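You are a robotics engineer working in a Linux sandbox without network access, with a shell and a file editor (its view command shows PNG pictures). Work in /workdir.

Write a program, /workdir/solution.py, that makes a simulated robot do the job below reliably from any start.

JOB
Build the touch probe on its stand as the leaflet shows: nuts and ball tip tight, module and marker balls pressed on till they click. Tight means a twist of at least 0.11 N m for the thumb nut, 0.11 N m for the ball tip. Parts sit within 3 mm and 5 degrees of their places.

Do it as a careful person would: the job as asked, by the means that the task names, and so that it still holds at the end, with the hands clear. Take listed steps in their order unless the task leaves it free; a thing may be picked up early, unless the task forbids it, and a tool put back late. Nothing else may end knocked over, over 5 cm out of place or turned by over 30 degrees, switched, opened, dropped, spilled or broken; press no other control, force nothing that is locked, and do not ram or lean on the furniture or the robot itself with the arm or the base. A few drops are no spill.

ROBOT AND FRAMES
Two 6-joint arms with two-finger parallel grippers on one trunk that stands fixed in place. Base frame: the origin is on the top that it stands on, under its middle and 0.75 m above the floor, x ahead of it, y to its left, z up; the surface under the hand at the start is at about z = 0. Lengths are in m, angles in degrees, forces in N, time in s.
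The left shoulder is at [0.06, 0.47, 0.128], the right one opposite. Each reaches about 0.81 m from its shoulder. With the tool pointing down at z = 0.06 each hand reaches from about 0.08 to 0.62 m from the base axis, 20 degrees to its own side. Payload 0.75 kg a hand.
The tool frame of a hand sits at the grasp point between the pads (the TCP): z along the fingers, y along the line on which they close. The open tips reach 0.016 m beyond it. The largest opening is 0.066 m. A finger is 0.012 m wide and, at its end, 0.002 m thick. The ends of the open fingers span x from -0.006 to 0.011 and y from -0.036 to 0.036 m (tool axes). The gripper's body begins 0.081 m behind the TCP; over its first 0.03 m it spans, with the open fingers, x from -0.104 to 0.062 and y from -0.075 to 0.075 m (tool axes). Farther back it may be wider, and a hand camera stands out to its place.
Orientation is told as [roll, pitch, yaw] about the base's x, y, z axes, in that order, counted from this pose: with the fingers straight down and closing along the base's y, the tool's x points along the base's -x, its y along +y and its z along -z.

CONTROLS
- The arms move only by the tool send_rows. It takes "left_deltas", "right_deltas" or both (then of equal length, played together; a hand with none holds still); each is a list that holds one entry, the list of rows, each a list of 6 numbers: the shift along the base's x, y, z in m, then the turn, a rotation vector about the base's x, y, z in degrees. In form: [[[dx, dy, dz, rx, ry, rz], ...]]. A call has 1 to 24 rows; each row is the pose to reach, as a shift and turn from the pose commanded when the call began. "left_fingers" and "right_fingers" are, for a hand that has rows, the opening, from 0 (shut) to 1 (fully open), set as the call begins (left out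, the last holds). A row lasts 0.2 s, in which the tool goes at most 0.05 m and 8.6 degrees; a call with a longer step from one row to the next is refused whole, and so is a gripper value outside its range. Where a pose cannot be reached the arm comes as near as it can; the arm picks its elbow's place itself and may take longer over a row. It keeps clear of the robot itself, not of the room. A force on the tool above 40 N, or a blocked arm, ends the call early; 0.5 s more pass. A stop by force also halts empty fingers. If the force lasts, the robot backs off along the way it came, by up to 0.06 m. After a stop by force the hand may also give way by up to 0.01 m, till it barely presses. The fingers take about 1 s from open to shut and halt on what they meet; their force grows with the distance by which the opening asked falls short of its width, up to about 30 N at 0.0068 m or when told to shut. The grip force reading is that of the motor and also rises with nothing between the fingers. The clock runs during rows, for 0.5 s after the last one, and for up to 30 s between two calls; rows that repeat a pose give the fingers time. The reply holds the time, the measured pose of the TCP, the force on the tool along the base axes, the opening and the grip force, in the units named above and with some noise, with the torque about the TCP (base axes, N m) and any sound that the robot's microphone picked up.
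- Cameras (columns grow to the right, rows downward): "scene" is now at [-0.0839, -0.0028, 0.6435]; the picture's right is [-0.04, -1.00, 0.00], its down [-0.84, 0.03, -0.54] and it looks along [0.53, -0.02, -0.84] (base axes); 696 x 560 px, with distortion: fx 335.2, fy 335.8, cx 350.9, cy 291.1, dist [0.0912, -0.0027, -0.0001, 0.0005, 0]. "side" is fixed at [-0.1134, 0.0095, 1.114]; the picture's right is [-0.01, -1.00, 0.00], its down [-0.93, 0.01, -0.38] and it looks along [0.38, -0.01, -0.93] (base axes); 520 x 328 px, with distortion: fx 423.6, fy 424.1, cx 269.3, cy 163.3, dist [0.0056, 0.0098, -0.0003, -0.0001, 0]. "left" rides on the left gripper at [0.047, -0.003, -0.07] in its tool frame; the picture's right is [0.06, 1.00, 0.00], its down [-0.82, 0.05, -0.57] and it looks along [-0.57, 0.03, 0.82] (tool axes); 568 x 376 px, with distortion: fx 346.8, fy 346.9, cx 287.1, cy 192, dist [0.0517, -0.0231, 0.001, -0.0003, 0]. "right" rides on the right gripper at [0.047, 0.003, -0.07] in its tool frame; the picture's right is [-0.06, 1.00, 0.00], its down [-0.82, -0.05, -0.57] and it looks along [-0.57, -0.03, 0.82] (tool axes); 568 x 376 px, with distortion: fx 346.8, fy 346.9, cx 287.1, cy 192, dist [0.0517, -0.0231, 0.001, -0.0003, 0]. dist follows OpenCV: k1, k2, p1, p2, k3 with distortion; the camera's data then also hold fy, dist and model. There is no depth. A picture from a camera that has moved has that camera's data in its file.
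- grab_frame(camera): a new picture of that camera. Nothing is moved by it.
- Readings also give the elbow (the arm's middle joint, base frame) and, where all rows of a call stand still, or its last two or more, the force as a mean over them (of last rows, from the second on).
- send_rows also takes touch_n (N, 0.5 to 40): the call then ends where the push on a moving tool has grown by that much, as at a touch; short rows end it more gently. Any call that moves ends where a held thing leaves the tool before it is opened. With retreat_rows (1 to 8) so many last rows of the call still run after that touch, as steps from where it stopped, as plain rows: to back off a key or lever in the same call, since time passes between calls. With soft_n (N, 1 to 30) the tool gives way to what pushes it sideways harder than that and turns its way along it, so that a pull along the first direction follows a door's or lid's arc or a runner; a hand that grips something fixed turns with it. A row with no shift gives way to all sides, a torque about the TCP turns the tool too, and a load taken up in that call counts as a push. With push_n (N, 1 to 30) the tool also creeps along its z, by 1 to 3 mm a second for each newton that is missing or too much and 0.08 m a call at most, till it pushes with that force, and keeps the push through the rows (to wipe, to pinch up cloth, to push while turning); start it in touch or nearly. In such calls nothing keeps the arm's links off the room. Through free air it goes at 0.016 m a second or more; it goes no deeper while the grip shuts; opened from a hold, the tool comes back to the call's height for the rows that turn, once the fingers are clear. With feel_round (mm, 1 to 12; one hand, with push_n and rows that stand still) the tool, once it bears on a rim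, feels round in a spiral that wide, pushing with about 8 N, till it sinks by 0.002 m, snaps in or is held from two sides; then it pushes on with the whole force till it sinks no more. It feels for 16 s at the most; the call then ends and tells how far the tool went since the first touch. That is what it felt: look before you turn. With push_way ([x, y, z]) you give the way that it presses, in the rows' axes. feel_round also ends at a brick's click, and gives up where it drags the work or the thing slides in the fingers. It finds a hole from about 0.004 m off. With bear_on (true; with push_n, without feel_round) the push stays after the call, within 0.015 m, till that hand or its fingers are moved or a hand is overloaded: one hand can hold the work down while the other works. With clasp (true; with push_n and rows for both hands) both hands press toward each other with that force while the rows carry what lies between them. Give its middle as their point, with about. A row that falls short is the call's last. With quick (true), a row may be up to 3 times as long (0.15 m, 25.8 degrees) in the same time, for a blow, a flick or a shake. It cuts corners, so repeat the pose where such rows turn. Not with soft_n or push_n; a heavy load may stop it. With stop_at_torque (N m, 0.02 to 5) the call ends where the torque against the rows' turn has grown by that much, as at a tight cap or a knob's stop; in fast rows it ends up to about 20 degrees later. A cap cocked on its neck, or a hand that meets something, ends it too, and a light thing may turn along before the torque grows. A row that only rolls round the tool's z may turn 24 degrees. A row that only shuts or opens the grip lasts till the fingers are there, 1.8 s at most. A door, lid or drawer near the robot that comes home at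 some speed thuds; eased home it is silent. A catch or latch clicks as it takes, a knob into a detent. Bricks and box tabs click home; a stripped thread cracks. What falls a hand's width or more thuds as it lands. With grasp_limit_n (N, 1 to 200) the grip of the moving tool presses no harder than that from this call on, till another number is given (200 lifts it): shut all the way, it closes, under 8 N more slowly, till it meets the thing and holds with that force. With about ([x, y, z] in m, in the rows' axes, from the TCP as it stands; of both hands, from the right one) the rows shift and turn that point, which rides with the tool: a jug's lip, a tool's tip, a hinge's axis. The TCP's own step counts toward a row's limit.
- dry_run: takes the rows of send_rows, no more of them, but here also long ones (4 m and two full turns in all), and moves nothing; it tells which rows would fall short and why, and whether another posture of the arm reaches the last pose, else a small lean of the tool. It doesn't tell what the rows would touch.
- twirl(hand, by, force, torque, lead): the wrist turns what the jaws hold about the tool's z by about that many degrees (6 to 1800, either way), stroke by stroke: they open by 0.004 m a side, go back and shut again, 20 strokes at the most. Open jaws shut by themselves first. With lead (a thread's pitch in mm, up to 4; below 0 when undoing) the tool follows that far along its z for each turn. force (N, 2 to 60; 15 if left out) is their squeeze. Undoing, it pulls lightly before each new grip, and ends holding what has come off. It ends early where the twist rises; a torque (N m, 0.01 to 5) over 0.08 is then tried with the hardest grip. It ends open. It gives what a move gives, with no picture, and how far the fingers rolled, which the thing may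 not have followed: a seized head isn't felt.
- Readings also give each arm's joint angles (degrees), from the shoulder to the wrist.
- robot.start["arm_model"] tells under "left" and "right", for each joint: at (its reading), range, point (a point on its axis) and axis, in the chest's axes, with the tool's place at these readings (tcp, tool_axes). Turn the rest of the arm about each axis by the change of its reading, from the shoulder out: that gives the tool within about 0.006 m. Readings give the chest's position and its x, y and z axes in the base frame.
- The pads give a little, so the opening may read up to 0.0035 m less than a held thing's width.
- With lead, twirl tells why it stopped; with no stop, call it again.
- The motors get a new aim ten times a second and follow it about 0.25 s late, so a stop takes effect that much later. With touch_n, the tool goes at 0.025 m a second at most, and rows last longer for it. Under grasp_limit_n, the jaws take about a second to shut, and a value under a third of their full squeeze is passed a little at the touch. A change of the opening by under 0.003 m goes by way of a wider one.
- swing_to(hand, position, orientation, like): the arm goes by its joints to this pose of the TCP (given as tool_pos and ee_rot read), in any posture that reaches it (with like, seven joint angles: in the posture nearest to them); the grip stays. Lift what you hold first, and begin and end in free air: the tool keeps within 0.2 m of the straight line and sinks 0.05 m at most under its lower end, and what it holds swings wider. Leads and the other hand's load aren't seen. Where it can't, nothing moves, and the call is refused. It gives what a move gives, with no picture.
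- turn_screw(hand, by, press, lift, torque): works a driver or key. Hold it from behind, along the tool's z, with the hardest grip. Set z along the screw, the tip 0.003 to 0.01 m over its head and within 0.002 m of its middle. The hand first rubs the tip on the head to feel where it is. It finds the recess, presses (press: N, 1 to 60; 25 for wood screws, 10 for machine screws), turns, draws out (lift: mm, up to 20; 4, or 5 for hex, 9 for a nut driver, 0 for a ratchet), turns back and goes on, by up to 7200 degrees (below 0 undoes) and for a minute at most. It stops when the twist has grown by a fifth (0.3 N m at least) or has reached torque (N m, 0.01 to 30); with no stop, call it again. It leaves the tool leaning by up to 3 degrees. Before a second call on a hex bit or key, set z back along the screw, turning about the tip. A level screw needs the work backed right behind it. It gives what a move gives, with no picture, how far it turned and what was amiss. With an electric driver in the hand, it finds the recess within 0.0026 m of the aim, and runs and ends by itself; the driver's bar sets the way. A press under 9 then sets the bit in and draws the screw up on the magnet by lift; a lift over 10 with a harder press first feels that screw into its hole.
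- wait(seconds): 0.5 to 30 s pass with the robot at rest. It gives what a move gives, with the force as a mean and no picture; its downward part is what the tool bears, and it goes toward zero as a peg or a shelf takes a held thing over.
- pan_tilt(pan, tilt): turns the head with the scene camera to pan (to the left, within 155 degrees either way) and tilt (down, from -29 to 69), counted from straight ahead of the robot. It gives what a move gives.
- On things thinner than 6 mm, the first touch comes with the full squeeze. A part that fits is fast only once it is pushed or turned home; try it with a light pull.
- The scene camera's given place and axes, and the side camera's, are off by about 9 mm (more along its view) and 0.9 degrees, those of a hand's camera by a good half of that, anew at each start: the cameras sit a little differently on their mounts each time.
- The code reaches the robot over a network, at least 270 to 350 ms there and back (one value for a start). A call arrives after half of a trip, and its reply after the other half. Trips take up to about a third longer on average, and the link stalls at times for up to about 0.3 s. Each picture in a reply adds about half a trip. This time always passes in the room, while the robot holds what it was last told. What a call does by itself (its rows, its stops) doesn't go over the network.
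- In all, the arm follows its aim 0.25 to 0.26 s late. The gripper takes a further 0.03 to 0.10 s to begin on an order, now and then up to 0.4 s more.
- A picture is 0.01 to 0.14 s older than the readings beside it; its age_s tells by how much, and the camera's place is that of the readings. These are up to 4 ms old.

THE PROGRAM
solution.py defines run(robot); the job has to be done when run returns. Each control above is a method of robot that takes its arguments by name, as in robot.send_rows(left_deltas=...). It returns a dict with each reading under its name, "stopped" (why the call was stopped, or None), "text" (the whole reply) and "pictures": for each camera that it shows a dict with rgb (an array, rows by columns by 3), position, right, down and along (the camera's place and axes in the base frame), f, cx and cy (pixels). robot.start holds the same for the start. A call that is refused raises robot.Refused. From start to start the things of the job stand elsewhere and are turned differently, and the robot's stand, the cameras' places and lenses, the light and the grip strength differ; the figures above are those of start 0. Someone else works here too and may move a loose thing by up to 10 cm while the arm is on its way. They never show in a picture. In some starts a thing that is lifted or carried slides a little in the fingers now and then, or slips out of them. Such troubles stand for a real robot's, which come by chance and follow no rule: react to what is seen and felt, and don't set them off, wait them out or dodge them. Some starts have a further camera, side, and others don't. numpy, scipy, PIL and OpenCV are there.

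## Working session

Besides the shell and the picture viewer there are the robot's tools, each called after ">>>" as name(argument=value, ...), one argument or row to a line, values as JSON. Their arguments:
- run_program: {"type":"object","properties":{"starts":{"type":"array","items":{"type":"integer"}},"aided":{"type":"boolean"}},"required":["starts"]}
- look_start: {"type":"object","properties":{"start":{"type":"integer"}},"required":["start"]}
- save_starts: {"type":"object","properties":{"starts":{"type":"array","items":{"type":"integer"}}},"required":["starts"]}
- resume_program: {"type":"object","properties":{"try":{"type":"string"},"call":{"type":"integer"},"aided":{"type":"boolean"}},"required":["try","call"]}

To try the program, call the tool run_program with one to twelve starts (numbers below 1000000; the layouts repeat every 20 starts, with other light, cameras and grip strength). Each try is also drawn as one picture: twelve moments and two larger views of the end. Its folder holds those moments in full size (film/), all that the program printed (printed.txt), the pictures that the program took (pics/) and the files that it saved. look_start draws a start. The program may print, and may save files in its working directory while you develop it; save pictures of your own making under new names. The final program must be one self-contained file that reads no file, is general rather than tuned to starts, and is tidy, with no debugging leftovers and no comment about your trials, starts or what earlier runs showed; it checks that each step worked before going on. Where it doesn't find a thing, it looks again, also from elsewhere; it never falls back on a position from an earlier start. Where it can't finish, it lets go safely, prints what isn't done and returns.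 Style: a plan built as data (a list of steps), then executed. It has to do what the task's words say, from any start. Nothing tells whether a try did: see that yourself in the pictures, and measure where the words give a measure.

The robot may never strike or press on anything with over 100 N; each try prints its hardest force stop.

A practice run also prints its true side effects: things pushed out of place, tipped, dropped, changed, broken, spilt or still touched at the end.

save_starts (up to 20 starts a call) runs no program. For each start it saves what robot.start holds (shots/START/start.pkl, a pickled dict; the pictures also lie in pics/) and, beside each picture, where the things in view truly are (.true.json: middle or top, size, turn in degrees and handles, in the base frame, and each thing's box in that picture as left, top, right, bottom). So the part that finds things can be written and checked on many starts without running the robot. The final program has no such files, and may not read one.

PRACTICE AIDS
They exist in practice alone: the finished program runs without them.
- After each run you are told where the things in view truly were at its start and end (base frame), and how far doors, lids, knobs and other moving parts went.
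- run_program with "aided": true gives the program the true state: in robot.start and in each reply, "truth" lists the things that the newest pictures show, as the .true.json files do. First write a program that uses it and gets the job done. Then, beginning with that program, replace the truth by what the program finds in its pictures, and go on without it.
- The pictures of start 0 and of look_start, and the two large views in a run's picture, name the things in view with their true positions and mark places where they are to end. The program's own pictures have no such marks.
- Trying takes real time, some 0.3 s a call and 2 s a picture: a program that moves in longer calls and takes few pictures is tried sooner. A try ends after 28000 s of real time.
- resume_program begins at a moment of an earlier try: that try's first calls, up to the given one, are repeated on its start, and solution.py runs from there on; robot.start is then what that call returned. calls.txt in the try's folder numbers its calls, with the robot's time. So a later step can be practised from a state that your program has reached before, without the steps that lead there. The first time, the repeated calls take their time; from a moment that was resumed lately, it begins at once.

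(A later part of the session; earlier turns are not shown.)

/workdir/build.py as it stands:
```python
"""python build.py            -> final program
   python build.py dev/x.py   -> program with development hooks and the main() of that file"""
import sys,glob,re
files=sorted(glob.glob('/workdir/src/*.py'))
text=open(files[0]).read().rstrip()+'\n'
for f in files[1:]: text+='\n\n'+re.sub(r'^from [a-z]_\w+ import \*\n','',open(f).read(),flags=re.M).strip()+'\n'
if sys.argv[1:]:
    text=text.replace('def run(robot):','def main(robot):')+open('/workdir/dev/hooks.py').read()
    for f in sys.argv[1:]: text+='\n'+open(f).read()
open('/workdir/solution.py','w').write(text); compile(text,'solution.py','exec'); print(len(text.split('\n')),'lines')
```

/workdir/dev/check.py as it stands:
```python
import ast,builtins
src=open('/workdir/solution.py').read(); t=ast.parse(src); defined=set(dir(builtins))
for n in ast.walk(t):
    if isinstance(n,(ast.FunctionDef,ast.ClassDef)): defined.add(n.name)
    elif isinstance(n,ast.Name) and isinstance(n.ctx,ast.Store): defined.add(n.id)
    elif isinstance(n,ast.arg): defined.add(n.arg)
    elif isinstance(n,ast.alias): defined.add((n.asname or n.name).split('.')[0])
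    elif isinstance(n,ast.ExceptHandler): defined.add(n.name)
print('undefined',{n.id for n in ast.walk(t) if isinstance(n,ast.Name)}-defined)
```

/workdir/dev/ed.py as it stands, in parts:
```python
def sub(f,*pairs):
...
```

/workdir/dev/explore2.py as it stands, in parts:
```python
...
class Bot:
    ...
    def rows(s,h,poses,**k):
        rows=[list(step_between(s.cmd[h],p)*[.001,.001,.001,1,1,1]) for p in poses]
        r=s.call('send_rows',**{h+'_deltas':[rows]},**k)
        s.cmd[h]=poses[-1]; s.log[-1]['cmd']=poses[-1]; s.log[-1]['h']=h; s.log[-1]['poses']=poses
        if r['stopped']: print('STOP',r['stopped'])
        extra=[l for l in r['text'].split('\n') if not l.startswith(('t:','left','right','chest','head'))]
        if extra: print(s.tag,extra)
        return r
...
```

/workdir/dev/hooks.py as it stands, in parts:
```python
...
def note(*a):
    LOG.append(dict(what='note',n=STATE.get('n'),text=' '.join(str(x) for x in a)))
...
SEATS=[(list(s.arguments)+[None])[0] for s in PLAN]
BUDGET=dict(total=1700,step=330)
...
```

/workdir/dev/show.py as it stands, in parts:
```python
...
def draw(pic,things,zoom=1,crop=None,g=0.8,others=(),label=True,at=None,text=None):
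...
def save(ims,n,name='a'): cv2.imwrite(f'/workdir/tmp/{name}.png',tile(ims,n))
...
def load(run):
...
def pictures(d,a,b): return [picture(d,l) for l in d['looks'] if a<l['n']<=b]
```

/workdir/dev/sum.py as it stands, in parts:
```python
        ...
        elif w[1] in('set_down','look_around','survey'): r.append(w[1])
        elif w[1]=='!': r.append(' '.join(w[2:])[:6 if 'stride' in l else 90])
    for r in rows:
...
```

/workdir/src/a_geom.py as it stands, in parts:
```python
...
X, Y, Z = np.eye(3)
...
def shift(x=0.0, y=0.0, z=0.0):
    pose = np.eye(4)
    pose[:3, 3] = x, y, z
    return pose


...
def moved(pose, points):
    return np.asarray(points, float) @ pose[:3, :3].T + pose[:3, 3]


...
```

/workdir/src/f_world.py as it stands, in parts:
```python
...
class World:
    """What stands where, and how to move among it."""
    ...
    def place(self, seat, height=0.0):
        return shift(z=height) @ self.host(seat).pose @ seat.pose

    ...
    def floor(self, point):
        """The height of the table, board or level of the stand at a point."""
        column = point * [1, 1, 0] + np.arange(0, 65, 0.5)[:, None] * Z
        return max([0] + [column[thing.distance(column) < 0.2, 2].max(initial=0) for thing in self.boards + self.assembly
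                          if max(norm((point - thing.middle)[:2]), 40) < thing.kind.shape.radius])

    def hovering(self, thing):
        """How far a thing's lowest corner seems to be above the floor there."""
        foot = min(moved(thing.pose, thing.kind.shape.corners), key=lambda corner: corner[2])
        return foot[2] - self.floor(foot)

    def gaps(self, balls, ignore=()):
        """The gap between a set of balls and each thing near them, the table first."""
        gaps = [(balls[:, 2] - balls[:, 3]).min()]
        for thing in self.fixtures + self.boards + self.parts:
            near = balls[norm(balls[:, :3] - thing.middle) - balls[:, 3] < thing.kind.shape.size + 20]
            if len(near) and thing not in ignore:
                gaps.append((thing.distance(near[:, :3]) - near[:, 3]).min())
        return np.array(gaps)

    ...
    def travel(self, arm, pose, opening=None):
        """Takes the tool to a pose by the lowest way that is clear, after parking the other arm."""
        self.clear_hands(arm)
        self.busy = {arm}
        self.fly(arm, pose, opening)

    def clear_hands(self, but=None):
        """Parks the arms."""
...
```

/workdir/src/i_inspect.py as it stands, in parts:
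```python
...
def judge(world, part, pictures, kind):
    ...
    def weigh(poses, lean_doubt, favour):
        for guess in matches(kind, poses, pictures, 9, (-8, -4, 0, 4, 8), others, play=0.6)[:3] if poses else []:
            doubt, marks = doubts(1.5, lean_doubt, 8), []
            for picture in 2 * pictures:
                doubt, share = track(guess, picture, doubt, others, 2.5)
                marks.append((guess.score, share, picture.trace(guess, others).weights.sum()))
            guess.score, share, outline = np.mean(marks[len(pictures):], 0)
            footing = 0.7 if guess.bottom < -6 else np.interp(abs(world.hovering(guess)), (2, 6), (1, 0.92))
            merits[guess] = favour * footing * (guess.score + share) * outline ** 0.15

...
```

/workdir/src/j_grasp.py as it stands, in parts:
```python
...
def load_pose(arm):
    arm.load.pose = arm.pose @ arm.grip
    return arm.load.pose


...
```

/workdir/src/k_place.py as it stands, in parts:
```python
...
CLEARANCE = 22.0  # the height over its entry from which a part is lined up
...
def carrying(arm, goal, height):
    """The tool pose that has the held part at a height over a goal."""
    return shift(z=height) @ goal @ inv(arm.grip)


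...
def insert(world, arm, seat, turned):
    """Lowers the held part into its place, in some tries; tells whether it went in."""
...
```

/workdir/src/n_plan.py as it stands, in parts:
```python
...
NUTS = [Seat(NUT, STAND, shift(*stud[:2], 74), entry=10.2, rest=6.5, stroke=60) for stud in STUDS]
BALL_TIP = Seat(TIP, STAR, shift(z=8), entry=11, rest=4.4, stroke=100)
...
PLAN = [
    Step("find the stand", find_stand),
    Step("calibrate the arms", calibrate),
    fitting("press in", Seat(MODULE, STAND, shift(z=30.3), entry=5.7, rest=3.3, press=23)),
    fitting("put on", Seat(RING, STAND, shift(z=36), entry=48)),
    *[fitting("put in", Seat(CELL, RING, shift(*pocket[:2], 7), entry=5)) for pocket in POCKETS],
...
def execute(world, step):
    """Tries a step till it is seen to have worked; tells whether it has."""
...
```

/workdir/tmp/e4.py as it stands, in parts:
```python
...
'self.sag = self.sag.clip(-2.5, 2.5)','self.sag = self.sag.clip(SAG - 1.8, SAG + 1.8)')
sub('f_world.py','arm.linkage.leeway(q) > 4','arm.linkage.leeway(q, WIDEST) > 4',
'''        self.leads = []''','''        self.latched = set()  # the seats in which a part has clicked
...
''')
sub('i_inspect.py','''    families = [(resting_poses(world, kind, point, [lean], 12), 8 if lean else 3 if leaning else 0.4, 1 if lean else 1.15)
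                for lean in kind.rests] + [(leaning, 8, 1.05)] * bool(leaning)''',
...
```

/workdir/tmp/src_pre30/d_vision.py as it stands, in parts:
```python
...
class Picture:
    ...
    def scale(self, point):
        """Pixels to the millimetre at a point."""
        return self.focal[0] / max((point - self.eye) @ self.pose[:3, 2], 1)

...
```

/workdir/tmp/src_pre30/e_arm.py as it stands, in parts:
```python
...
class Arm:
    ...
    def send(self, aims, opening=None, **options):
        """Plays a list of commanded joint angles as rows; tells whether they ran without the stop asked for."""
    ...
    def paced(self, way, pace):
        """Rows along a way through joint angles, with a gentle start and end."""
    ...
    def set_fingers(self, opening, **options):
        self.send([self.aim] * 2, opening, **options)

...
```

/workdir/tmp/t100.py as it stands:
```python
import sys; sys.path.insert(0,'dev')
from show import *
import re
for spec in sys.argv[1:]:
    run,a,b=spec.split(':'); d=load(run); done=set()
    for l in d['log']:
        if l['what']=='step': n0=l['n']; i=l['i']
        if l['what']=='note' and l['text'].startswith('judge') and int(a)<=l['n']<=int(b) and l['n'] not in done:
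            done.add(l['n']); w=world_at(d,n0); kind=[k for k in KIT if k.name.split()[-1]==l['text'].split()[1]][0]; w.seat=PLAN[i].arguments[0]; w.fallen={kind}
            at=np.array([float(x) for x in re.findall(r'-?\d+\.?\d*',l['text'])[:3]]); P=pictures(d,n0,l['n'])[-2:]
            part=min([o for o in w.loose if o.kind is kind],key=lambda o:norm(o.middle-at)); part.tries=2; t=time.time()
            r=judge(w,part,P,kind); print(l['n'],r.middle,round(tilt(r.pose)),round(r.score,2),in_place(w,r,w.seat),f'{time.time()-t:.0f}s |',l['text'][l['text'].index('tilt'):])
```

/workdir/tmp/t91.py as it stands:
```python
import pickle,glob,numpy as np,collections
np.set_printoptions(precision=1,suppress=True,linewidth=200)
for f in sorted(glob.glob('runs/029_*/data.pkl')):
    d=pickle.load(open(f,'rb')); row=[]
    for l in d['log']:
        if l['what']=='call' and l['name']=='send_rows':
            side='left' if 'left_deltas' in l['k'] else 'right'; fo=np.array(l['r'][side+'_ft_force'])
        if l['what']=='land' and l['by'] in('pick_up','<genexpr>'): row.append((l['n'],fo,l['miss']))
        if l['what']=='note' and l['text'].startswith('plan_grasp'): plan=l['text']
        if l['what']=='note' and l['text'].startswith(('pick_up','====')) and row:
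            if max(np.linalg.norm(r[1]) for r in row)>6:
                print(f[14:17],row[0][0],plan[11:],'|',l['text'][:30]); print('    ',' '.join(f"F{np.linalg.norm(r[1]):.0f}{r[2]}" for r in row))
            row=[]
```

```bash
cd /workdir && cat > tmp/e.py <<'EOF'
import sys; sys.path.insert(0,'dev')
from ed import sub
sub('f_world.py',('''        """How far a thing's lowest''','''
    def gaps'''),'''        """How far a thing seems to be above the floor beneath it."""
        feet = [min(moved(thing.pose, solid.corners), key=Z.dot) for solid in thing.kind.shape.solids]
        return min(foot[2] - self.floor(foot) for foot in feet)
''')
sub('i_inspect.py','(guess.score + share)','(guess.score + 2 * share)')
EOF
python tmp/e.py; python tmp/t100.py 030_start120:190:300 030_start122:190:300 029_start108:105:130 029_start108:920:960 > tmp/d1.txt & python tmp/t100.py 030_start126:135:200 030_start129:190:300 027_start81:226:320; wait; cat tmp/d1.txt
```

```text
136 [210.56 227.51  10.73] 8 0.58 False 11s | tilt 8 score 0.58 views 2 true (array([207., 237.,  11.]), 8, -142.0)
174 [ 164.89 -100.4     6.41] 180 0.67 False 10s | tilt 180 score 0.67 views 2 true (array([ 165., -112.,    7.]), 180, 167.0)
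192 [484.42  23.12   6.26] 0 0.63 False 10s | tilt 0 score 0.62 views 2 true (array([494.,  23.,   7.]), 0, 80.0)
230 [ 162.1  -156.99    7.06] 180 0.62 False 10s | tilt 0 score 0.53 views 2 true (array([ 159., -169.,   10.]), 179, 167.0)
191 [185.69 205.79  13.21] 0 0.62 False 11s | tilt 0 score 0.61 views 2 true (array([191., 218.,  15.]), 0, 157.0)
229 [ 382.41 -358.69   15.06] 180 0.65 False 10s | tilt 0 score 0.57 views 2 true (array([ 385., -369.,   15.]), 180, -167.0)
192 [202.62 266.55  10.39] 8 0.61 False 11s | tilt 7 score 0.60 views 2 true (array([199., 257.,  11.]), 8, -43.0)
231 [ 160.46 -158.33    6.7 ] 180 0.7 False 10s | tilt 0 score 0.59 views 2 true (array([ 155., -154.,    7.]), 180, 46.0)
111 [331.25 310.34  19.74] 9 0.63 False 3s | tilt 1 score 0.60 views 2 true (array([323., 310.,  21.]), 10, -37.0)
118 [331.52 310.31  19.05] 9 0.64 False 3s | tilt 1 score 0.61 views 2 true (array([323., 310.,  21.]), 10, -37.0)
125 [331.24 309.8   19.17] 7 0.65 False 3s | tilt 9 score 0.64 views 2 true (array([323., 310.,  21.]), 10, -37.0)
922 [485.44 236.98  13.43] 8 0.64 False 11s | tilt 4 score 0.55 views 2 true (array([465., 235.,  14.]), 8, -82.0)
929 [485.43 236.95  13.44] 8 0.65 False 12s | tilt 4 score 0.55 views 2 true (array([465., 235.,  14.]), 8, -82.0)
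959 [157.44 159.03   6.05] 0 0.64 False 10s | tilt 0 score 0.59 views 2 true (array([138., 159.,   7.]), 0, -89.0)Traceback (most recent call last):
  File "/workdir/tmp/t100.py", line 12, in <module>
    r=judge(w,part,P,kind); print(l['n'],r.middle,round(tilt(r.pose)),round(r.score,2),in_place(w,r,w.seat),f'{time.time()-t:.0f}s |',l['text'][l['text'].index('tilt'):])
                                                                                       ~~~~~~~~^^^^^^^^^^^^
  File "/workdir/src/k_place.py", line 87, in in_place
    home = Thing(part.kind, world.place(seat))
                            ~~~~~~~~~~~^^^^^^
  File "/workdir/src/f_world.py", line 53, in place
    return shift(z=height) @ self.host(seat).pose @ seat.pose
                             ~~~~~~~~~^^^^^^
  File "/workdir/src/f_world.py", line 50, in host
    return next(part for part in self.assembly if part.kind is seat.host)
StopIteration
```

```bash
cd /workdir && cat > dev/m_drop.py <<'EOF'
# every part is let fall once on its way; no screwing
for s_ in NUTS+[BALL_TIP]: s_.pose=shift(z=s_.rest)@s_.pose; s_.entry-=s_.rest; s_.rest=s_.stroke=0
RNG=np.random.default_rng(int(time.time()*1000)%2**31); DROPPED=set()
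def fall(arm,how):
    note('!','FALL',how,load_pose(arm)[:3,3].round(0)); arm.set_fingers(arm.opening+5); arm.set_fingers(0)
_ins=insert
def insert(w,arm,seat,turned):
    if seat not in DROPPED and seat is not SEATS[4]:
        DROPPED.add(seat); u=RNG.uniform()
        if u<0.15: fall(arm,'lift')
        elif u<0.7:
            w.clear_hands(arm)
            def move(way,opening=None,pace=45.):
                del arm.move; rows=arm.paced([arm.aim]+[q+arm.sag for q in way],pace); arm.send(rows[:max(2,int(len(rows)*RNG.uniform(.25,.85)))]); fall(arm,'way')
            arm.move=move
        else:
            w.travel(arm,carrying(arm,w.place(seat)@turned,seat.entry+CLEARANCE+12)); fall(arm,'over')
    return _ins(w,arm,seat,turned)
BUDGET.update(total=1350,step=170)
def main(robot):
    w=World(robot)
    for i in [0,1,2,3,4,5,6,7,8,9,11,12,17,18,19,21,22]:
        try: ok=execute(w,PLAN[i])
        except SystemError: ok=False
        if not ok:
            print('FAILED',i,PLAN[i].task,STATE['n'])
            if i in (0,1,3,7,17,18) or STATE['n']>BUDGET['total']: break
            w.leads=[]
EOF
sed -i 's/BUDGET.update(total=1350,step=170)/BUDGET.update(total=1350,step=200)/' dev/m_drop.py; python build.py dev/m_drop.py; python dev/check.py
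```

```text
2183 lines
undefined set()
```

>>> run_program(
  starts=[124,127,130,134,136,137],
  aided=true,
)

```text
start 124: the program ran to its end; ended at 1910 s after 701 calls; force stops 0; side effects: none; picture: runs/031_start124/film.png
truly, at the start (base frame, m): sensor ring middle [0.417, 0.459, 0.011], turned -163.0 degrees; load cell middle [0.48, -0.024, 0.007], turned 141.0 degrees; load cell middle [0.414, -0.405, 0.015], turned -45.0 degrees; load cell middle [0.573, -0.345, 0.007], turned 84.0 degrees; tool plate middle [0.392, 0.182, 0.054], turned 78.0 degrees; spring bush middle [0.335, -0.391, 0.013], turned -151.0 degrees; spring bush middle [0.456, -0.433, 0.013], turned -18.0 degrees; spring bush middle [0.555, -0.406, 0.005], turned 20.0 degrees; probe stem middle [0.374, -0.569, 0.028], turned 98.0 degrees; marker star middle [0.242, 0.156, 0.016], turned 69.0 degrees; amplifier module middle [0.414, 0.088, 0.012], turned 9.0 degrees; thumb nut middle [0.466, -0.154, 0.008], turned -138.0 degrees; thumb nut middle [0.451, -0.529, 0.01], turned 0.0 degrees; thumb nut middle [0.244, -0.23, 0.008], turned -172.0 degrees; ball tip middle [0.385, -0.289, 0.032], turned 91.0 degrees; marker ball middle [0.515, -0.094, 0.012], turned 107.0 degrees
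truly, at the end (base frame, m): sensor ring middle [0.331, -0.05, 0.042], turned 150.0 degrees; load cell middle [0.376, -0.148, 0.007], turned 8.0 degrees; load cell middle [0.296, -0.05, 0.05], turned 107.0 degrees; tool plate middle [0.319, -0.037, 0.13], turned 34.0 degrees; spring bush middle [0.335, -0.391, 0.013], turned -151.0 degrees; spring bush middle [0.456, -0.433, 0.013], turned -18.0 degrees; spring bush middle [0.555, -0.406, 0.005], turned 20.0 degrees; probe stem middle [0.374, -0.569, 0.028], turned 98.0 degrees; marker star middle [0.242, 0.156, 0.016], turned 69.0 degrees; amplifier module middle [0.33, -0.05, 0.042], turned -90.0 degrees; thumb nut middle [0.466, -0.154, 0.008], turned -138.0 degrees; thumb nut middle [0.451, -0.529, 0.01], turned 0.0 degrees; thumb nut middle [0.244, -0.23, 0.008], turned -172.0 degrees; ball tip middle [0.385, -0.289, 0.032], turned 91.0 degrees; marker ball middle [0.515, -0.094, 0.012], turned 107.0 degrees; marker ball middle [0.229, -0.491, 0.012], turned 119.0 degrees
BUDGET at put on tool plate
FAILED 7 put on tool plate 701
real 3138 calls 1444

start 127: the program ran to its end; ended at 3371 s after 1385 calls; force stops 0; side effects: none; picture: runs/031_start127/film.png
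truly, at the start (base frame, m): sensor ring middle [0.283, 0.186, 0.014], turned 35.0 degrees; load cell middle [0.222, -0.445, 0.007], turned 7.0 degrees; load cell middle [0.435, -0.173, 0.007], turned -102.0 degrees; load cell middle [0.255, -0.364, 0.015], turned -85.0 degrees; tool plate middle [0.416, 0.412, 0.054], turned 11.0 degrees; spring bush middle [0.494, -0.261, 0.013], turned 134.0 degrees; spring bush middle [0.441, -0.393, 0.013], turned 12.0 degrees; spring bush middle [0.33, -0.26, 0.013], turned 86.0 degrees; probe stem middle [0.345, -0.507, 0.036], turned 95.0 degrees; marker star middle [0.241, 0.412, 0.015], turned -85.0 degrees; amplifier module middle [0.379, 0.28, 0.02], turned 130.0 degrees; thumb nut middle [0.204, -0.358, 0.008], turned 70.0 degrees; thumb nut middle [0.449, -0.443, 0.016], turned -43.0 degrees; thumb nut middle [0.525, -0.313, 0.01], turned -90.0 degrees; ball tip middle [0.348, -0.591, 0.024], turned -2.0 degrees; marker ball middle [0.199, -0.017, 0.012], turned 153.0 degrees
truly, at the end (base frame, m): sensor ring middle [0.329, -0.051, 0.042], turned -90.0 degrees; load cell middle [0.347, -0.08, 0.05], turned -31.0 degrees; load cell middle [0.347, -0.021, 0.05], turned 169.0 degrees; load cell middle [0.295, -0.051, 0.05], turned 27.0 degrees; tool plate middle [0.33, -0.051, 0.103], turned 30.0 degrees; spring bush middle [0.454, -0.14, 0.008], turned 156.0 degrees; spring bush middle [0.312, -0.019, 0.069], turned -179.0 degrees; spring bush middle [0.366, -0.05, 0.069], turned 149.0 degrees; probe stem middle [0.331, -0.051, 0.104], turned -179.0 degrees; marker star middle [0.317, -0.05, 0.138], turned -90.0 degrees; amplifier module middle [0.33, -0.051, 0.042], turned 90.0 degrees; thumb nut middle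 [0.366, -0.05, 0.088], turned -169.0 degrees; thumb nut middle [0.312, -0.019, 0.088], turned 85.0 degrees; thumb nut middle [0.525, -0.313, 0.01], turned -90.0 degrees; ball tip middle [0.217, 0.09, 0.01], turned -116.0 degrees; marker ball middle [0.254, -0.108, 0.012], turned 120.0 degrees
BUDGET at press on marker ball
FAILED 21 press on marker ball 1290
BUDGET at press on marker ball
FAILED 22 press on marker ball 1385
real 4740 calls 2834

start 130: the program ran to its end; ended at 1121 s after 436 calls; force stops 0; side effects: none; picture: runs/031_start130/film.png
truly, at the start (base frame, m): sensor ring middle [0.436, 0.272, 0.014], turned -76.0 degrees; load cell middle [0.492, -0.584, 0.007], turned 23.0 degrees; load cell middle [0.436, -0.087, 0.007], turned -173.0 degrees; load cell middle [0.381, -0.511, 0.015], turned -64.0 degrees; tool plate middle [0.445, 0.13, 0.054], turned -107.0 degrees; spring bush middle [0.406, -0.232, 0.005], turned 143.0 degrees; spring bush middle [0.527, -0.018, 0.005], turned 165.0 degrees; spring bush middle [0.491, -0.323, 0.013], turned -94.0 degrees; probe stem middle [0.291, -0.449, 0.036], turned 143.0 degrees; marker star middle [0.258, 0.19, 0.015], turned 9.0 degrees; amplifier module middle [0.241, 0.281, 0.014], turned 48.0 degrees; thumb nut middle [0.485, -0.506, 0.016], turned -22.0 degrees; thumb nut middle [0.465, -0.031, 0.008], turned 70.0 degrees; thumb nut middle [0.258, -0.27, 0.016], turned -63.0 degrees; ball tip middle [0.274, -0.5, 0.032], turned 146.0 degrees; marker ball middle [0.202, -0.287, 0.012], turned -113.0 degrees
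truly, at the end (base frame, m): sensor ring middle [0.327, -0.049, 0.09], turned -90.0 degrees; load cell middle [0.492, -0.584, 0.007], turned 23.0 degrees; load cell middle [0.436, -0.087, 0.007], turned -173.0 degrees; load cell middle [0.381, -0.511, 0.015], turned -64.0 degrees; tool plate middle [0.445, 0.13, 0.054], turned -107.0 degrees; spring bush middle [0.406, -0.232, 0.005], turned 143.0 degrees; spring bush middle [0.527, -0.018, 0.005], turned 165.0 degrees; spring bush middle [0.491, -0.323, 0.013], turned -94.0 degrees; probe stem middle [0.291, -0.449, 0.036], turned 143.0 degrees; marker star middle [0.258, 0.19, 0.015], turned 9.0 degrees; amplifier module middle [0.33, -0.05, 0.042], turned -90.0 degrees; thumb nut middle [0.485, -0.506, 0.016], turned -22.0 degrees; thumb nut middle [0.465, -0.031, 0.008], turned 70.0 degrees; thumb nut middle [0.258, -0.27, 0.016], turned -63.0 degrees; ball tip middle [0.274, -0.5, 0.032], turned 146.0 degrees; marker ball middle [0.202, -0.287, 0.012], turned -113.0 degrees
BUDGET at put on sensor ring
FAILED 3 put on sensor ring 436
real 1893 calls 872

start 134: the program ran to its end; ended at 942 s after 418 calls; force stops 0; side effects: none; picture: runs/031_start134/film.png
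truly, at the start (base frame, m): sensor ring middle [0.373, 0.401, 0.014], turned -179.0 degrees; load cell middle [0.459, -0.457, 0.015], turned 178.0 degrees; load cell middle [0.406, -0.157, 0.007], turned 59.0 degrees; load cell middle [0.309, -0.552, 0.007], turned 78.0 degrees; tool plate middle [0.439, 0.195, 0.054], turned -36.0 degrees; spring bush middle [0.254, -0.473, 0.013], turned -79.0 degrees; spring bush middle [0.207, -0.352, 0.005], turned -75.0 degrees; spring bush middle [0.295, -0.329, 0.013], turned 148.0 degrees; probe stem middle [0.372, -0.214, 0.028], turned 26.0 degrees; marker star middle [0.28, 0.185, 0.015], turned 160.0 degrees; amplifier module middle [0.263, 0.369, 0.02], turned 153.0 degrees; thumb nut middle [0.49, -0.424, 0.016], turned -7.0 degrees; thumb nut middle [0.503, -0.231, 0.008], turned 85.0 degrees; thumb nut middle [0.242, -0.213, 0.008], turned -53.0 degrees; ball tip middle [0.346, -0.159, 0.024], turned 84.0 degrees; marker ball middle [0.383, -0.407, 0.02], turned -158.0 degrees
truly, at the end (base frame, m): sensor ring middle [0.334, -0.054, 0.087], turned 21.0 degrees; load cell middle [0.459, -0.457, 0.015], turned 178.0 degrees; load cell middle [0.406, -0.157, 0.007], turned 59.0 degrees; load cell middle [0.309, -0.552, 0.007], turned 78.0 degrees; tool plate middle [0.439, 0.195, 0.054], turned -36.0 degrees; spring bush middle [0.254, -0.473, 0.013], turned -79.0 degrees; spring bush middle [0.207, -0.352, 0.005], turned -75.0 degrees; spring bush middle [0.295, -0.329, 0.013], turned 148.0 degrees; probe stem middle [0.372, -0.214, 0.028], turned 26.0 degrees; marker star middle [0.28, 0.185, 0.015], turned 160.0 degrees; amplifier module middle [0.33, -0.05, 0.042], turned -90.0 degrees; thumb nut middle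 [0.49, -0.424, 0.016], turned -7.0 degrees; thumb nut middle [0.503, -0.231, 0.008], turned 85.0 degrees; thumb nut middle [0.242, -0.213, 0.008], turned -53.0 degrees; ball tip middle [0.346, -0.159, 0.024], turned 84.0 degrees; marker ball middle [0.383, -0.407, 0.02], turned -158.0 degrees
BUDGET at put on sensor ring
FAILED 3 put on sensor ring 418
real 1462 calls 737

start 136: the program ran to its end; ended at 3543 s after 1352 calls; force stops 0; side effects: none; picture: runs/031_start136/film.png
truly, at the start (base frame, m): sensor ring middle [0.443, 0.481, 0.014], turned -85.0 degrees; load cell middle [0.51, -0.079, 0.007], turned -161.0 degrees; load cell middle [0.48, -0.308, 0.015], turned -74.0 degrees; load cell middle [0.425, -0.134, 0.01], turned -100.0 degrees; tool plate middle [0.228, 0.471, 0.054], turned -50.0 degrees; spring bush middle [0.475, -0.252, 0.013], turned -24.0 degrees; spring bush middle [0.214, 0.058, 0.005], turned 30.0 degrees; spring bush middle [0.506, -0.168, 0.013], turned -7.0 degrees; probe stem middle [0.441, -0.455, 0.028], turned -100.0 degrees; marker star middle [0.401, 0.239, 0.015], turned -110.0 degrees; amplifier module middle [0.308, 0.181, 0.012], turned 10.0 degrees; thumb nut middle [0.58, -0.241, 0.008], turned -158.0 degrees; thumb nut middle [0.453, 0.047, 0.008], turned 27.0 degrees; thumb nut middle [0.326, -0.166, 0.016], turned -72.0 degrees; ball tip middle [0.202, -0.099, 0.024], turned -161.0 degrees; marker ball middle [0.499, -0.03, 0.012], turned 75.0 degrees
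truly, at the end (base frame, m): sensor ring middle [0.329, 0.05, 0.042], turned -90.0 degrees; load cell middle [0.346, 0.079, 0.05], turned -87.0 degrees; load cell middle [0.295, 0.05, 0.05], turned 96.0 degrees; load cell middle [0.346, 0.02, 0.05], turned -55.0 degrees; tool plate middle [0.33, 0.049, 0.103], turned -90.0 degrees; spring bush middle [0.366, 0.05, 0.069], turned 136.0 degrees; spring bush middle [0.312, 0.082, 0.069], turned 29.0 degrees; spring bush middle [0.502, -0.157, 0.016], turned 19.0 degrees; probe stem middle [0.33, 0.049, 0.104], turned 72.0 degrees; marker star middle [0.336, 0.039, 0.138], turned 30.0 degrees; amplifier module middle [0.33, 0.05, 0.042], turned 91.0 degrees; thumb nut middle [0.312, 0.081, 0.088], turned -8.0 degrees; thumb nut middle [0.387, 0.18, 0.01], turned -23.0 degrees; thumb nut middle [0.366, 0.05, 0.088], turned 155.0 degrees; ball tip middle [0.33, 0.049, 0.167], turned -145.0 degrees; marker ball middle [0.547, -0.076, 0.012], turned 76.0 degrees
BUDGET at screw on ball tip
FAILED 19 screw on ball tip 1352
real 4374 calls 2584

start 137: the program ran to its end; ended at 3406 s after 1441 calls; force stops 0; side effects: none; picture: runs/031_start137/film.png
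truly, at the start (base frame, m): sensor ring middle [0.365, 0.46, 0.011], turned 178.0 degrees; load cell middle [0.342, -0.508, 0.015], turned 103.0 degrees; load cell middle [0.508, 0.001, 0.007], turned 87.0 degrees; load cell middle [0.384, -0.322, 0.015], turned -77.0 degrees; tool plate middle [0.252, 0.292, 0.054], turned 166.0 degrees; spring bush middle [0.32, -0.336, 0.013], turned -23.0 degrees; spring bush middle [0.377, -0.423, 0.013], turned 103.0 degrees; spring bush middle [0.487, -0.427, 0.013], turned 115.0 degrees; probe stem middle [0.247, -0.262, 0.036], turned 169.0 degrees; marker star middle [0.348, 0.08, 0.007], turned -179.0 degrees; amplifier module middle [0.236, 0.411, 0.02], turned -167.0 degrees; thumb nut middle [0.277, -0.495, 0.016], turned 131.0 degrees; thumb nut middle [0.22, -0.442, 0.008], turned -88.0 degrees; thumb nut middle [0.411, -0.525, 0.009], turned 88.0 degrees; ball tip middle [0.449, -0.292, 0.032], turned 112.0 degrees; marker ball middle [0.525, -0.077, 0.012], turned 143.0 degrees
truly, at the end (base frame, m): sensor ring middle [0.331, -0.05, 0.042], turned 150.0 degrees; load cell middle [0.348, -0.08, 0.05], turned 174.0 degrees; load cell middle [0.348, -0.02, 0.05], turned 163.0 degrees; load cell middle [0.297, -0.05, 0.05], turned 3.0 degrees; tool plate middle [0.33, -0.051, 0.103], turned 150.0 degrees; spring bush middle [0.312, -0.019, 0.069], turned -154.0 degrees; spring bush middle [0.366, -0.05, 0.069], turned -42.0 degrees; spring bush middle [0.487, -0.427, 0.013], turned 115.0 degrees; probe stem middle [0.33, -0.05, 0.104], turned -171.0 degrees; marker star middle [0.336, -0.041, 0.138], turned 150.0 degrees; amplifier module middle [0.33, -0.051, 0.042], turned 90.0 degrees; thumb nut middle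 [0.177, 0.029, 0.01], turned -28.0 degrees; thumb nut middle [0.366, -0.05, 0.088], turned 107.0 degrees; thumb nut middle [0.312, -0.019, 0.088], turned -73.0 degrees; ball tip middle [0.371, 0.102, 0.01], turned -31.0 degrees; marker ball middle [0.177, -0.125, 0.012], turned 26.0 degrees
BUDGET at press on marker ball
FAILED 21 press on marker ball 1119
BUDGET at press on marker ball
FAILED 22 press on marker ball 1441
real 4966 calls 3265
```

```bash
cd /workdir; cp -r src tmp/src_031; sed -i "s/\[:6 if 'stride' in l else 90\])/.replace(\"!Mishap ['lost']\",'')[:70])/" dev/sum.py; python dev/sum.py 031_start124 031_start130 031_start134 | cut -c1-1100
```

```text
124:38 module survey |107 L10/c7.1 FALL over [334. -51. 83.]  |127 look_around |142 j91/0.56 R90/c6.3 -0.5 set_down |164 R0/c5.2 4.2 click in [0.1/0.83]
124:189 ring j6/0.83 L10/c12.5 FALL way [459. 171. 170.]  |206 look_around |218 j6/0.81 L10/c13.2 47.7 39.6 0.4 in [0.4/0.82]
124:263 cell R20/c11.6 (f0.75 x-1 z3 r-0) 1.2 0.3 in [0.5/0.78]
124:287 cell  |299 R30/c15.0 1.0 set_down |324 R0/c6.2 FALL way [ 355. -140. 116.]  |342 look_around |358 R0/c6.9 -0.5 -0.6 in [0.4/0.79]
124:384 cell R0/c7.3 FALL way [ 378. -132. 81.]  |400 look_around |415 j0/0.35 |422 look_around |438 j154/0.58 R140/c15.4 NOPICK |449 j178/0.31 |456 look_around |472 R0/c9.6 0.4 in [0.4/0.76]
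124:497 plate L20/c5.8 FALL way [344. -31. 120.]  |519 (A0.35 0,0) (A0.36 0,0) (A0.4 1,-0) look_around |539 (A0.31 0,0) j151/0.28 |549 (A0.33 0,0) (A0.35 0,0) look_around |565 (A0.4 0,-0) survey |637 (A0.31 0,0) j0/0.31 |647 look_around |663 (A0.37 0,0) (A0.31 0,0) (A0.33 0,0) j153/0.32 |675 (A0.3 0,0) look_around |689 (A0.36 0,0) (A0.4 0,0) (A0.35 0,0) j148/0.33
130:38 module survey |107 j37/0.57 L10/c7.3 FALL way [292. 32. 136.]  |128 look_around |143 j91/0.66 inf 1.7 set_down |168 j90/0.62 R90/c7.1 -2.1 set_down |194 R0/c5.1 4.1 click in [-0.2/0.81]
130:219 ring L10/c13.2 FALL over [333. -45. 125.]  |236 look_around |251 j179/0.44 |257 j179/0.45 |263 j179/0.43 |270 j179/0.4 |277 j179/0.39 |285 j179/0.41 |291 |293 look_around |308 j179/0.4 |315 j179/0.37 |321 j179/0.42 |327 j179/0.38 |333 j179/0.43 |339 j179/0.42 |345 |348 look_around |364 survey
134:38 module survey |107 j0/0.03 |115 look_around |125 j88/0.71 inf (f0.72 x1 z-3 r0) -0.2 set_down |152 R0/c6.0 FALL lift [159. 3. 30.]  |171 look_around |182 R0/c6.1 5.1 click in [0.2/0.79]
134:210 ring L10/c12.9 FALL over [330. -45. 126.]  |228 look_around |244 survey |315 (A0.44 0,-0) j61/0.41 inf NOPICK |326 j61/0.25 |332 look_around |347 survey
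```

```bash
cd /workdir && python dev/sum.py 031_start127 031_start136 031_start137 | cut -c1-1300
```

```text
127:38 module survey |107 L10/c6.4 FALL over [328. -51. 77.]  |128 look_around |143 j5/0.54 R0/c6.5 (f0.64 x1 z0 r4) 4.0 click in [0.1/0.84]
127:170 ring L10/c13.5 FALL way [326. 19. 110.]  |187 look_around |203 j26/0.74 L10/c12.9 48.4 47.5 40.9 0.7 in [0.3/0.76]
127:246 cell R0/c8.3 -0.5 -0.8 in [0.1/0.76]
127:271 cell j0/0.4 j98/0.27 j0/0.41 R0/c6.6 NOPICK |278 j0/0.32 |286 look_around |296 j0/0.34 |302 look_around |312 j0/0.31 |320 look_around |333 survey |404 j0/0.24 j80/0.27 R0/c6.2 FALL over [295. -51. 80.]  |423 look_around |438
127:446 cell R10/c10.0 FALL over [344. -83. 75.]  |463 look_around |479
127:486 plate L20/c5.5 FALL over [330. -47. 112.] (f0.27 x0 z0 r0) FAIL (f0.29 x0 z0 r0) 26.6 set_down |520 R0/c4.2 20.0 0.3 in [0.0/0.86]
127:558 bush R10/c6.9 FALL way [ 446. -155. 82.]  |577 look_around |589 R0/c5.5 18.2 10.3 -0.4 in [-0.3/0.75]
127:623 bush R0/c5.5 FALL way [357. -73. 209.]  |639 look_around |654 R10/c7.7 11.0 -0.8 in [-0.2/0.75]
127:683 nut R0/c4.3 FALL over [366. -48. 130.]  |700 look_around |715 R0/c5.4 0.1 in [0.0/0.82]
127:739 nut j92/0.72 R110/c18.5 -0.0 set_down |763 R0/c4.8 FALL way [297. -10. 102.]  |784 look_around |799 j90/0.56 R70/c12.8 0.3 set_down |823 R0/c4.2 !Mishap ['the held thing left the tool; '] |843 look_around |858 j55/0.66 R60/c10.8 -0.5 set_down |883 R0/c4.0 -0.1 in [0.5/0.83]
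127:906 stem R0/c3.8 FALL way [ 426. -221. 138.]  |922 look_around |932 R0/c4.3 55.2 -0.2 in [-0.1/0.84]
127:966 star L20/c11.0 FALL over [331. -50. 168.]  |983 look_around |999
127:1006 tip R0/c4.2 FALL lift [ 348. -592. 33.] !Mishap ['the held thing left the tool; '] |1024 look_around |1036 R0/c4.2 0.4 -0.6 in [-0.1/0.8]
127:1065 ball R10/c5.3 FALL way [ 244. -117. 240.]  |1082 look_around |1092 R10/c5.5 -1.9 -2.6 noclick 1.5 -2.4 noclick -2.5 noclick 2.3 -2.8 noclick -0.7 -4.4 noclick 2.3 -4.1 noclick -1.1 -4.5 noclick 0.6 -3.4 noclick 2.0 -3.7 noclick FAIL 0.1 set_down |1227 R10/c5.1 1.7 -3.7 noclick 1.9 -2.7 noclick (A0.41 0,0) -1.6 -3.3 noclick (A0.39 0,0) FAIL 0.2 set_down
127:1290 ball R0/c3.7 FALL over [277. -53. 173.]  |1308 look_around |1323 j78/0.56 R90/c15.2 (f0.47 x1 z3 r-8) -3.0 set_down |1350 R0/c3.6 0.9 -3.6 click in [1.4!NO/0.15]
136:38 module survey |107 L0/c5.2 FALL over [338. 54. 69.]  |128 look_around |143 j0/0.34 |150 look_around |165 j26/0.52 L0/c6.1 4.4 click in [-0.3/0.87]
136:195 ring L0/c10.6 FALL way [381. 102. 122.]  |212 look_around |227 j25/0.84 L0/c10.4 41.3 0.3 in [0.6/0.89]
136:266 cell R30/c12.0 0.3 set_down |292 L0/c7.5 1.3 1.2 in [0.5/0.82]
136:315 cell R10/c9.2 FALL over [302. 49. 78.]  |335 look_around |351
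136:358 cell j28/0.59 R10/c10.1 FALL lift [ 431. -138. 36.]  |374 look_around |386 j92/0.65 R90/c11.2 NOPICK |398 j92/0.65 R90/c11.1 (f0.62 x1 z-3 r-0) 0.5 set_down |423 L0/c8.0 5.3 5.5 1.3 0.8 in [0.4/0.79]
136:452 plate L0/c3.8 FALL way [375. 284. 131.]  |468 look_around |478 j121/0.3 |484 look_around |500 j1/0.36 L0/c3.4 NOPICK |509 j11/0.54 L0/c3.5 27.6 27.7 27.8 27.7 27.5 27.8 27.9 27.8 FAIL 0.9 set_down |573 L0/c3.3 19.7 0.4 in [0.4/0.82]
136:607 bush L0/c5.7 FALL over [373. 50. 120.]  |624 look_around |640 R50/c20.0 0.5 set_down |665 R20/c10.9 19.9 19.7 13.4 -0.0 in [0.2/0.58]
136:700 bush R20/c13.7 FALL lift [ 513. -167. 39.]  |716 look_around |728 L0/c5.5 11.2 -0.1 in [0.2/0.71]
136:758 nut L10/c5.7 FALL way [422. 49. 105.]  |774 look_around |790 R20/c8.6 0.2 in [0.1/0.82]
136:816 nut L0/c5.5 FALL way [370. 64. 147.]  |835 look_around |851 R30/c20.0 1.0 set_down |878 L0/c4.5 1.1 in [-0.3/0.8]
136:902 stem R20/c7.2 FALL way [ 464. -130. 141.]  |919 look_around |931 j89/0.82 R90/c17.8 -0.2 set_down |961 L10/c4.3 55.6 0.5 in [0.2/0.81]
136:991 star L0/c4.6 FALL way [391. 144. 156.]  |1008 look_around |1018 j170/0.56 L180/c5.5 (f0.6 x1 z-3 r-3) 7.1 set_down |1053 j180/0.73 R180/c6.0 (f0.66 x1 z-4 r0) 1.4 set_down |1093 L0/c5.2 (f0.76 x-3 z1 r-2) 2.4 -1.6 in [0.0/0.76]
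136:1125 tip j0/0.26 L10/c5.8 FALL over [335. 52. 184.]  |1141 look_around |1156 j96/0.32 |1162 look_around |1172 j150/0.23 |1180 look_around |1196 j112/0.48 j83/0.38 |1203 j0/0.26 |1210 look_around |1225 j120/0.16 |1231 look_around |1241 j95/0.19 |1247 look_around |1262 j16/0.14 |1269 look_around |1281 survey
137:38 module survey |107 L10/c7.2 FALL way [309. 350. 108.]  |127 look_around |137 j89/0.69  |152 j90/0.66  |168 j89/0.69 inf -0.9 set_down |194 R0/c5.9 3.9 click in [-0.1/0.82]
137:220 ring j6/0.85 L10/c12.8 FALL over [334. -52. 109.]  |238 look_around |253
137:259 cell R20/c13.7 1.7 in [0.6/0.79]
137:282 cell R0/c6.3 FALL over [299. -54. 82.]  |298 look_around |314
137:323 cell R0/c7.2 FALL way [ 409. -407. 66.]  |339 look_around |349 R0/c7.6 0.1 -0.2 in [0.6/0.76]
137:373 plate L20/c5.4 FALL way [320. 194. 69.]  |390 look_around |400 j7/0.58 L20/c5.7 18.8 -0.6 in [-0.1/0.84]
137:439 bush R0/c5.4 FALL way [ 428. -183. 102.]  |456 look_around |466 R0/c5.6 17.5 13.3 4.1 in [0.2/0.75]
137:494 bush R0/c5.3 FALL way [ 349. -270. 180.]  |511 look_around |521 R0/c5.5 11.9 -1.6 in [0.1/0.72]
137:549 nut R0/c4.3 FALL over [368. -53. 113.]  |565 look_around |580 j176/0.64 R140/c25.0 -0.2 set_down |604 R20/c6.4 3.5 1.1 in [0.0/0.77]
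137:630 nut j15/0.74 R0/c4.7 FALL lift [ 412. -529. 37.]  |645 look_around |655 j16/0.74 R0/c4.8 0.7 0.6 in [0.2/0.83]
137:681 stem R0/c3.8 FALL over [333. -55. 169.]  |697 look_around |713 survey |785 R10/c5.0 (f0.39 x3 z-1 r3) 57.0 -3.3 in [0.3/0.79]
137:819 star R10/c8.1 FALL over [333. -54. 174.]  |835 look_around |851
137:857 tip R0/c4.4 FALL way [ 400. -131. 149.]  |873 look_around |883 R10/c5.4 1.0 -0.1 in [-0.1/0.71]
137:909 ball R10/c5.2 FALL over [359. -12. 189.]  |926 look_around |942 R20/c5.7 0.8 -3.0 noclick 1.2 -4.0 noclick (A0.25 0,0) FAIL -0.3 set_down |993 R10/c5.3 0.2 -2.8 noclick 0.0 -2.8 noclick -0.1 -3.1 noclick 0.2 -2.7 noclick 1.1 -2.4 noclick 1.8 -2.7 noclick (f0.8 x-1 z-0 r-4) -2.9 noclick -1.8 -2.5 noclick 0.6 -3.3 noclick FAIL -0.3 set_down
137:1119 ball R0/c3.8 FALL way [236. -67. 136.]  |1137 look_around |1152 R20/c9.7 1.7 -2.7 noclick 0.4 -4.0 noclick 1.7 -3.4 noclick 0.8 -3.8 noclick 1.7 -2.5 noclick 2.2 -6.9 noclick 1.2 -4.9 noclick 2.0 -4.9 noclick 0.3 -3.4 noclick FAIL -0.4 set_down |1297 R0/c3.7 0.5 -3.0 noclick 1.4 -3.1 noclick 0.7 -3.6 noclick 0.8 -3.4 noclick (f0.67 x-1 z-1 r-4) 2.3 -4.6 noclick 1.2 -3.4 noclick 1.2 -2.6 noclick (f0.72 x-2 z-1 r-7) 0.4 -3.4 noclick 2.1 -3.1 noclick FAIL 0.0 set_down
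```

```bash
cd /workdir && cat > tmp/t101.py <<'EOF'
import sys; sys.path.insert(0,'dev')
from show import *
ims=[]
for arg in sys.argv[2:]:
    run,a,b,xyz=arg.split(':'); d=load(run)
    for p in pictures(d,int(a),int(b))[:4]:
        at=np.array([float(v) for v in xyz.split(',')]); ims.append(draw(p,[],300/float(sys.argv[1])/p.scale(at),crop=300,at=at,text=f'{run[-3:]} {p.n}',g=.6))
save(ims,4)
EOF
python tmp/t101.py 190 031_start130:244:257:330,-50,70 031_start134:236:244:330,-50,70 031_start124:531:539:330,-50,80
```

```text
(no output)
```

View /workdir/tmp/a.png

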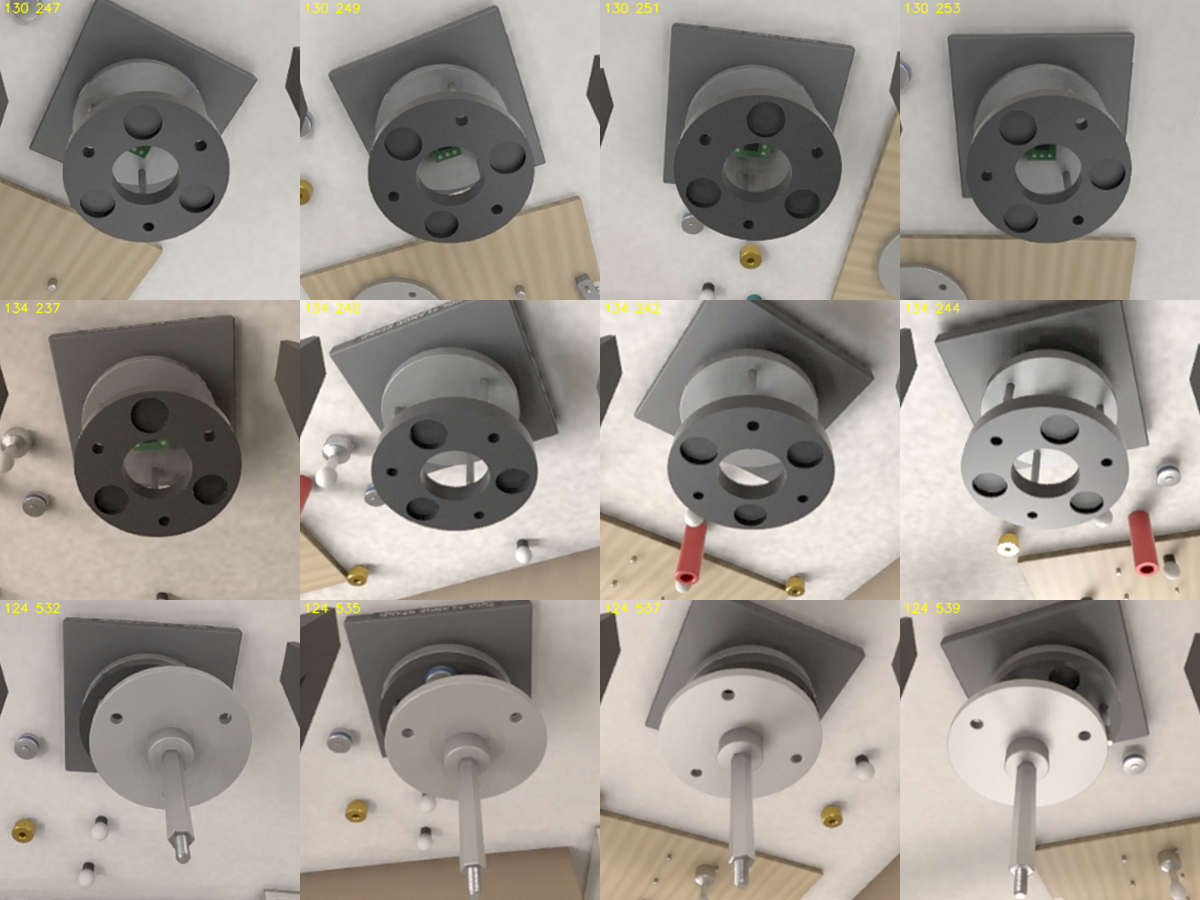

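```bash
cd /workdir && awk '$1>=384 && $1<=497' runs/031_start124/notes.txt | grep -v "sight_\|====" | cut -c1-170; echo; awk '$1>=271 && $1<=410' runs/031_start127/notes.txt | grep "judge\|look_ar" | cut -c1-170; echo;  awk '$1>=452 && $1<=580' runs/031_start136/notes.txt | grep "judge\|look_ar\|sight_load" | cut -c1-170; sed -i 's/029_\*/031_*/; s/>6:/>14:/' tmp/t91.py; python tmp/t91.py
```

```text
384 seated 0.4 0.79 [-0.3  0.1  0.4  0.1 -0.1  0. ] true (array([296., -50.,  50.]), 0, 106.0)
384 plan_grasp cell cost 7.1 right open 34 lean 0
388 judge cell [ 412.98 -407.37   14.87] tilt 0 score 0.61 views 2 true (array([ 414., -405.,   15.]), 0, -45.0)
388 plan_grasp cell cost 7.3 right open 34 lean 0
395 pick_up True opening 18.3 grip-plan [-0.27  0.   -1.49 -0.11 -0.16  0.34]
396 ! FALL way [ 378. -132.   81.]
398 ! !Mishap  ['lost']
415 look_around (array([ 378.69, -131.4 ,   87.34]), 19)
418 plan_grasp cell cost inf
422 judge cell [ 386.9  -109.58    6.74] tilt 0 score 0.35 views 2 true (array([ 376., -148.,    7.]), 0, 8.0)
438 look_around (array([ 381.8 , -117.14,   30.66]), 19)
441 plan_grasp cell cost inf
446 judge cell [273.74   5.95   3.95] tilt 154 score 0.58 views 2 true (array([296., -50.,  50.]), 0, 106.0)
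446 plan_grasp cell cost inf
446 plan_grasp cell cost inf
446 plan_grasp cell cost 23.1 left open 34 lean 140
446 plan_grasp cell cost inf
446 plan_grasp cell cost 15.4 right open 34 lean 140
449 pick_up False opening 43.7 
451 plan_grasp cell cost inf
456 judge cell [271.26   3.64  12.79] tilt 178 score 0.31 views 2 true (array([296., -50.,  50.]), 0, 106.0)
472 look_around (array([273.74,   5.95,   3.95]), 19)
475 plan_grasp cell cost inf
479 judge cell [349.08 -21.38  50.93] tilt 0 score 0.73 views 2 true (array([348., -20.,  50.]), 0, 169.0)
479 plan_grasp cell cost 9.6 right open 34 lean 0
487 pick_up True opening 18.5 grip-plan [-0.57  0.   -0.96 -0.13  0.    0.32]
492 sink to 1.5 at 0.4 miss [ 0.17 -0.  ] askew [ 0.1 -0.   0.1] F [-2.3 -2.9  3.4]
493 sink to -3.0 at 0.4 miss [ 0.07 -0.  ] askew [ 0.1 -0.   0.1] F [-1.5 -2.2  5.6]
493 insert True
497 seated 0.4 0.76 [-0.3 -0.   0.4 -0.  -0.1  0. ] true (array([347., -80.,  50.]), 0, -41.0)
497 plan_grasp plate cost 5.8 left open 24 lean 20

275 judge cell [ 352.7  -543.42   -1.47] tilt 0 score 0.40 views 2 true (array([ 222., -445.,    7.]), 0, 7.0)
275 judge tip [ 338.09 -533.47    7.26] tilt 98 score 0.27 views 2 true (array([ 348., -591.,   24.]), 0, -2.0)
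275 judge ball [ 347.95 -546.27   10.18] tilt 0 score 0.41 views 2 true (array([199., -17.,  12.]), 0, 153.0)
286 judge cell [197.38 -14.35   3.11] tilt 0 score 0.32 views 2 true (array([346., -21.,  50.]), 0, 169.0)
296 look_around (array([197.76, -12.12,  -1.  ]), 19)
302 judge cell [197.36 -14.34   2.13] tilt 0 score 0.34 views 2 true (array([346., -21.,  50.]), 0, 169.0)
312 look_around (array([198.13, -12.73,  -1.  ]), 19)
320 judge cell [196.45 -14.44   2.86] tilt 0 score 0.31 views 2 true (array([346., -21.,  50.]), 0, 169.0)
333 look_around (array([198.  , -19.53,   3.  ]), 18)

456 judge plate [231.94 471.84  55.48] tilt 0 score 0.62 views 2 true (array([228., 471.,  54.]), 0, -50.0)
478 look_around (array([376.1 , 282.58, 179.48]), 19)
484 judge plate [344.67 120.48  31.4 ] tilt 121 score 0.30 views 2 true (array([373., 291.,  62.]), 11, -72.0)
500 look_around (array([348.74, 111.34,  47.27]), 19)
506 judge plate [377.74 290.89  54.38] tilt 1 score 0.36 views 2 true (array([373., 291.,  62.]), 11, -72.0)
515 judge plate [377.69 292.32  63.05] tilt 11 score 0.54 views 2 true (array([373., 291.,  62.]), 11, -72.0)
531 sight_load 0.63 [ 0.31  0.14 -0.28 -0.15  0.07 -0.72]
546 sight_load 0.62 [-0.04 -0.19 -0.07  0.26 -0.11 -0.14]
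558 sight_load 0.61 [-0.06 -0.03 -0.09  0.05 -0.1   0.13]
567 sight_load 0.62 [-0.15 -0.04  0.02  0.07 -0.21  0.19]
579 judge plate [159.16 159.13  46.96] tilt 0 score 0.62 views 2 true (array([154., 159.,  46.]), 0, -120.0)
124 294 cell cost 15.0 right open 34 lean 20 | ==== step 5 build_in load cell
     F15[ 1.3  1.3 10.1]
127 1332 ball cost 15.2 right open 30 lean 90 | pick_up True opening 13.9 grip
     F1[-0.6 -1.  -1.4] F3[ 0.1  0.6 -2. ] F8[-0.5  0.9  3.4] F9[-0.2  1.5  3.5] F12[-0.4  1.8  3.3] F16[-0.7  0.5  3.2]
137 162 module cost inf | ==== step 2 build_in amplifier
     F14[ 1.6 -0.9  6.3] F5[-3.3  2.1 -7.7] F14[ 0.6 -0.7  3.7]
```

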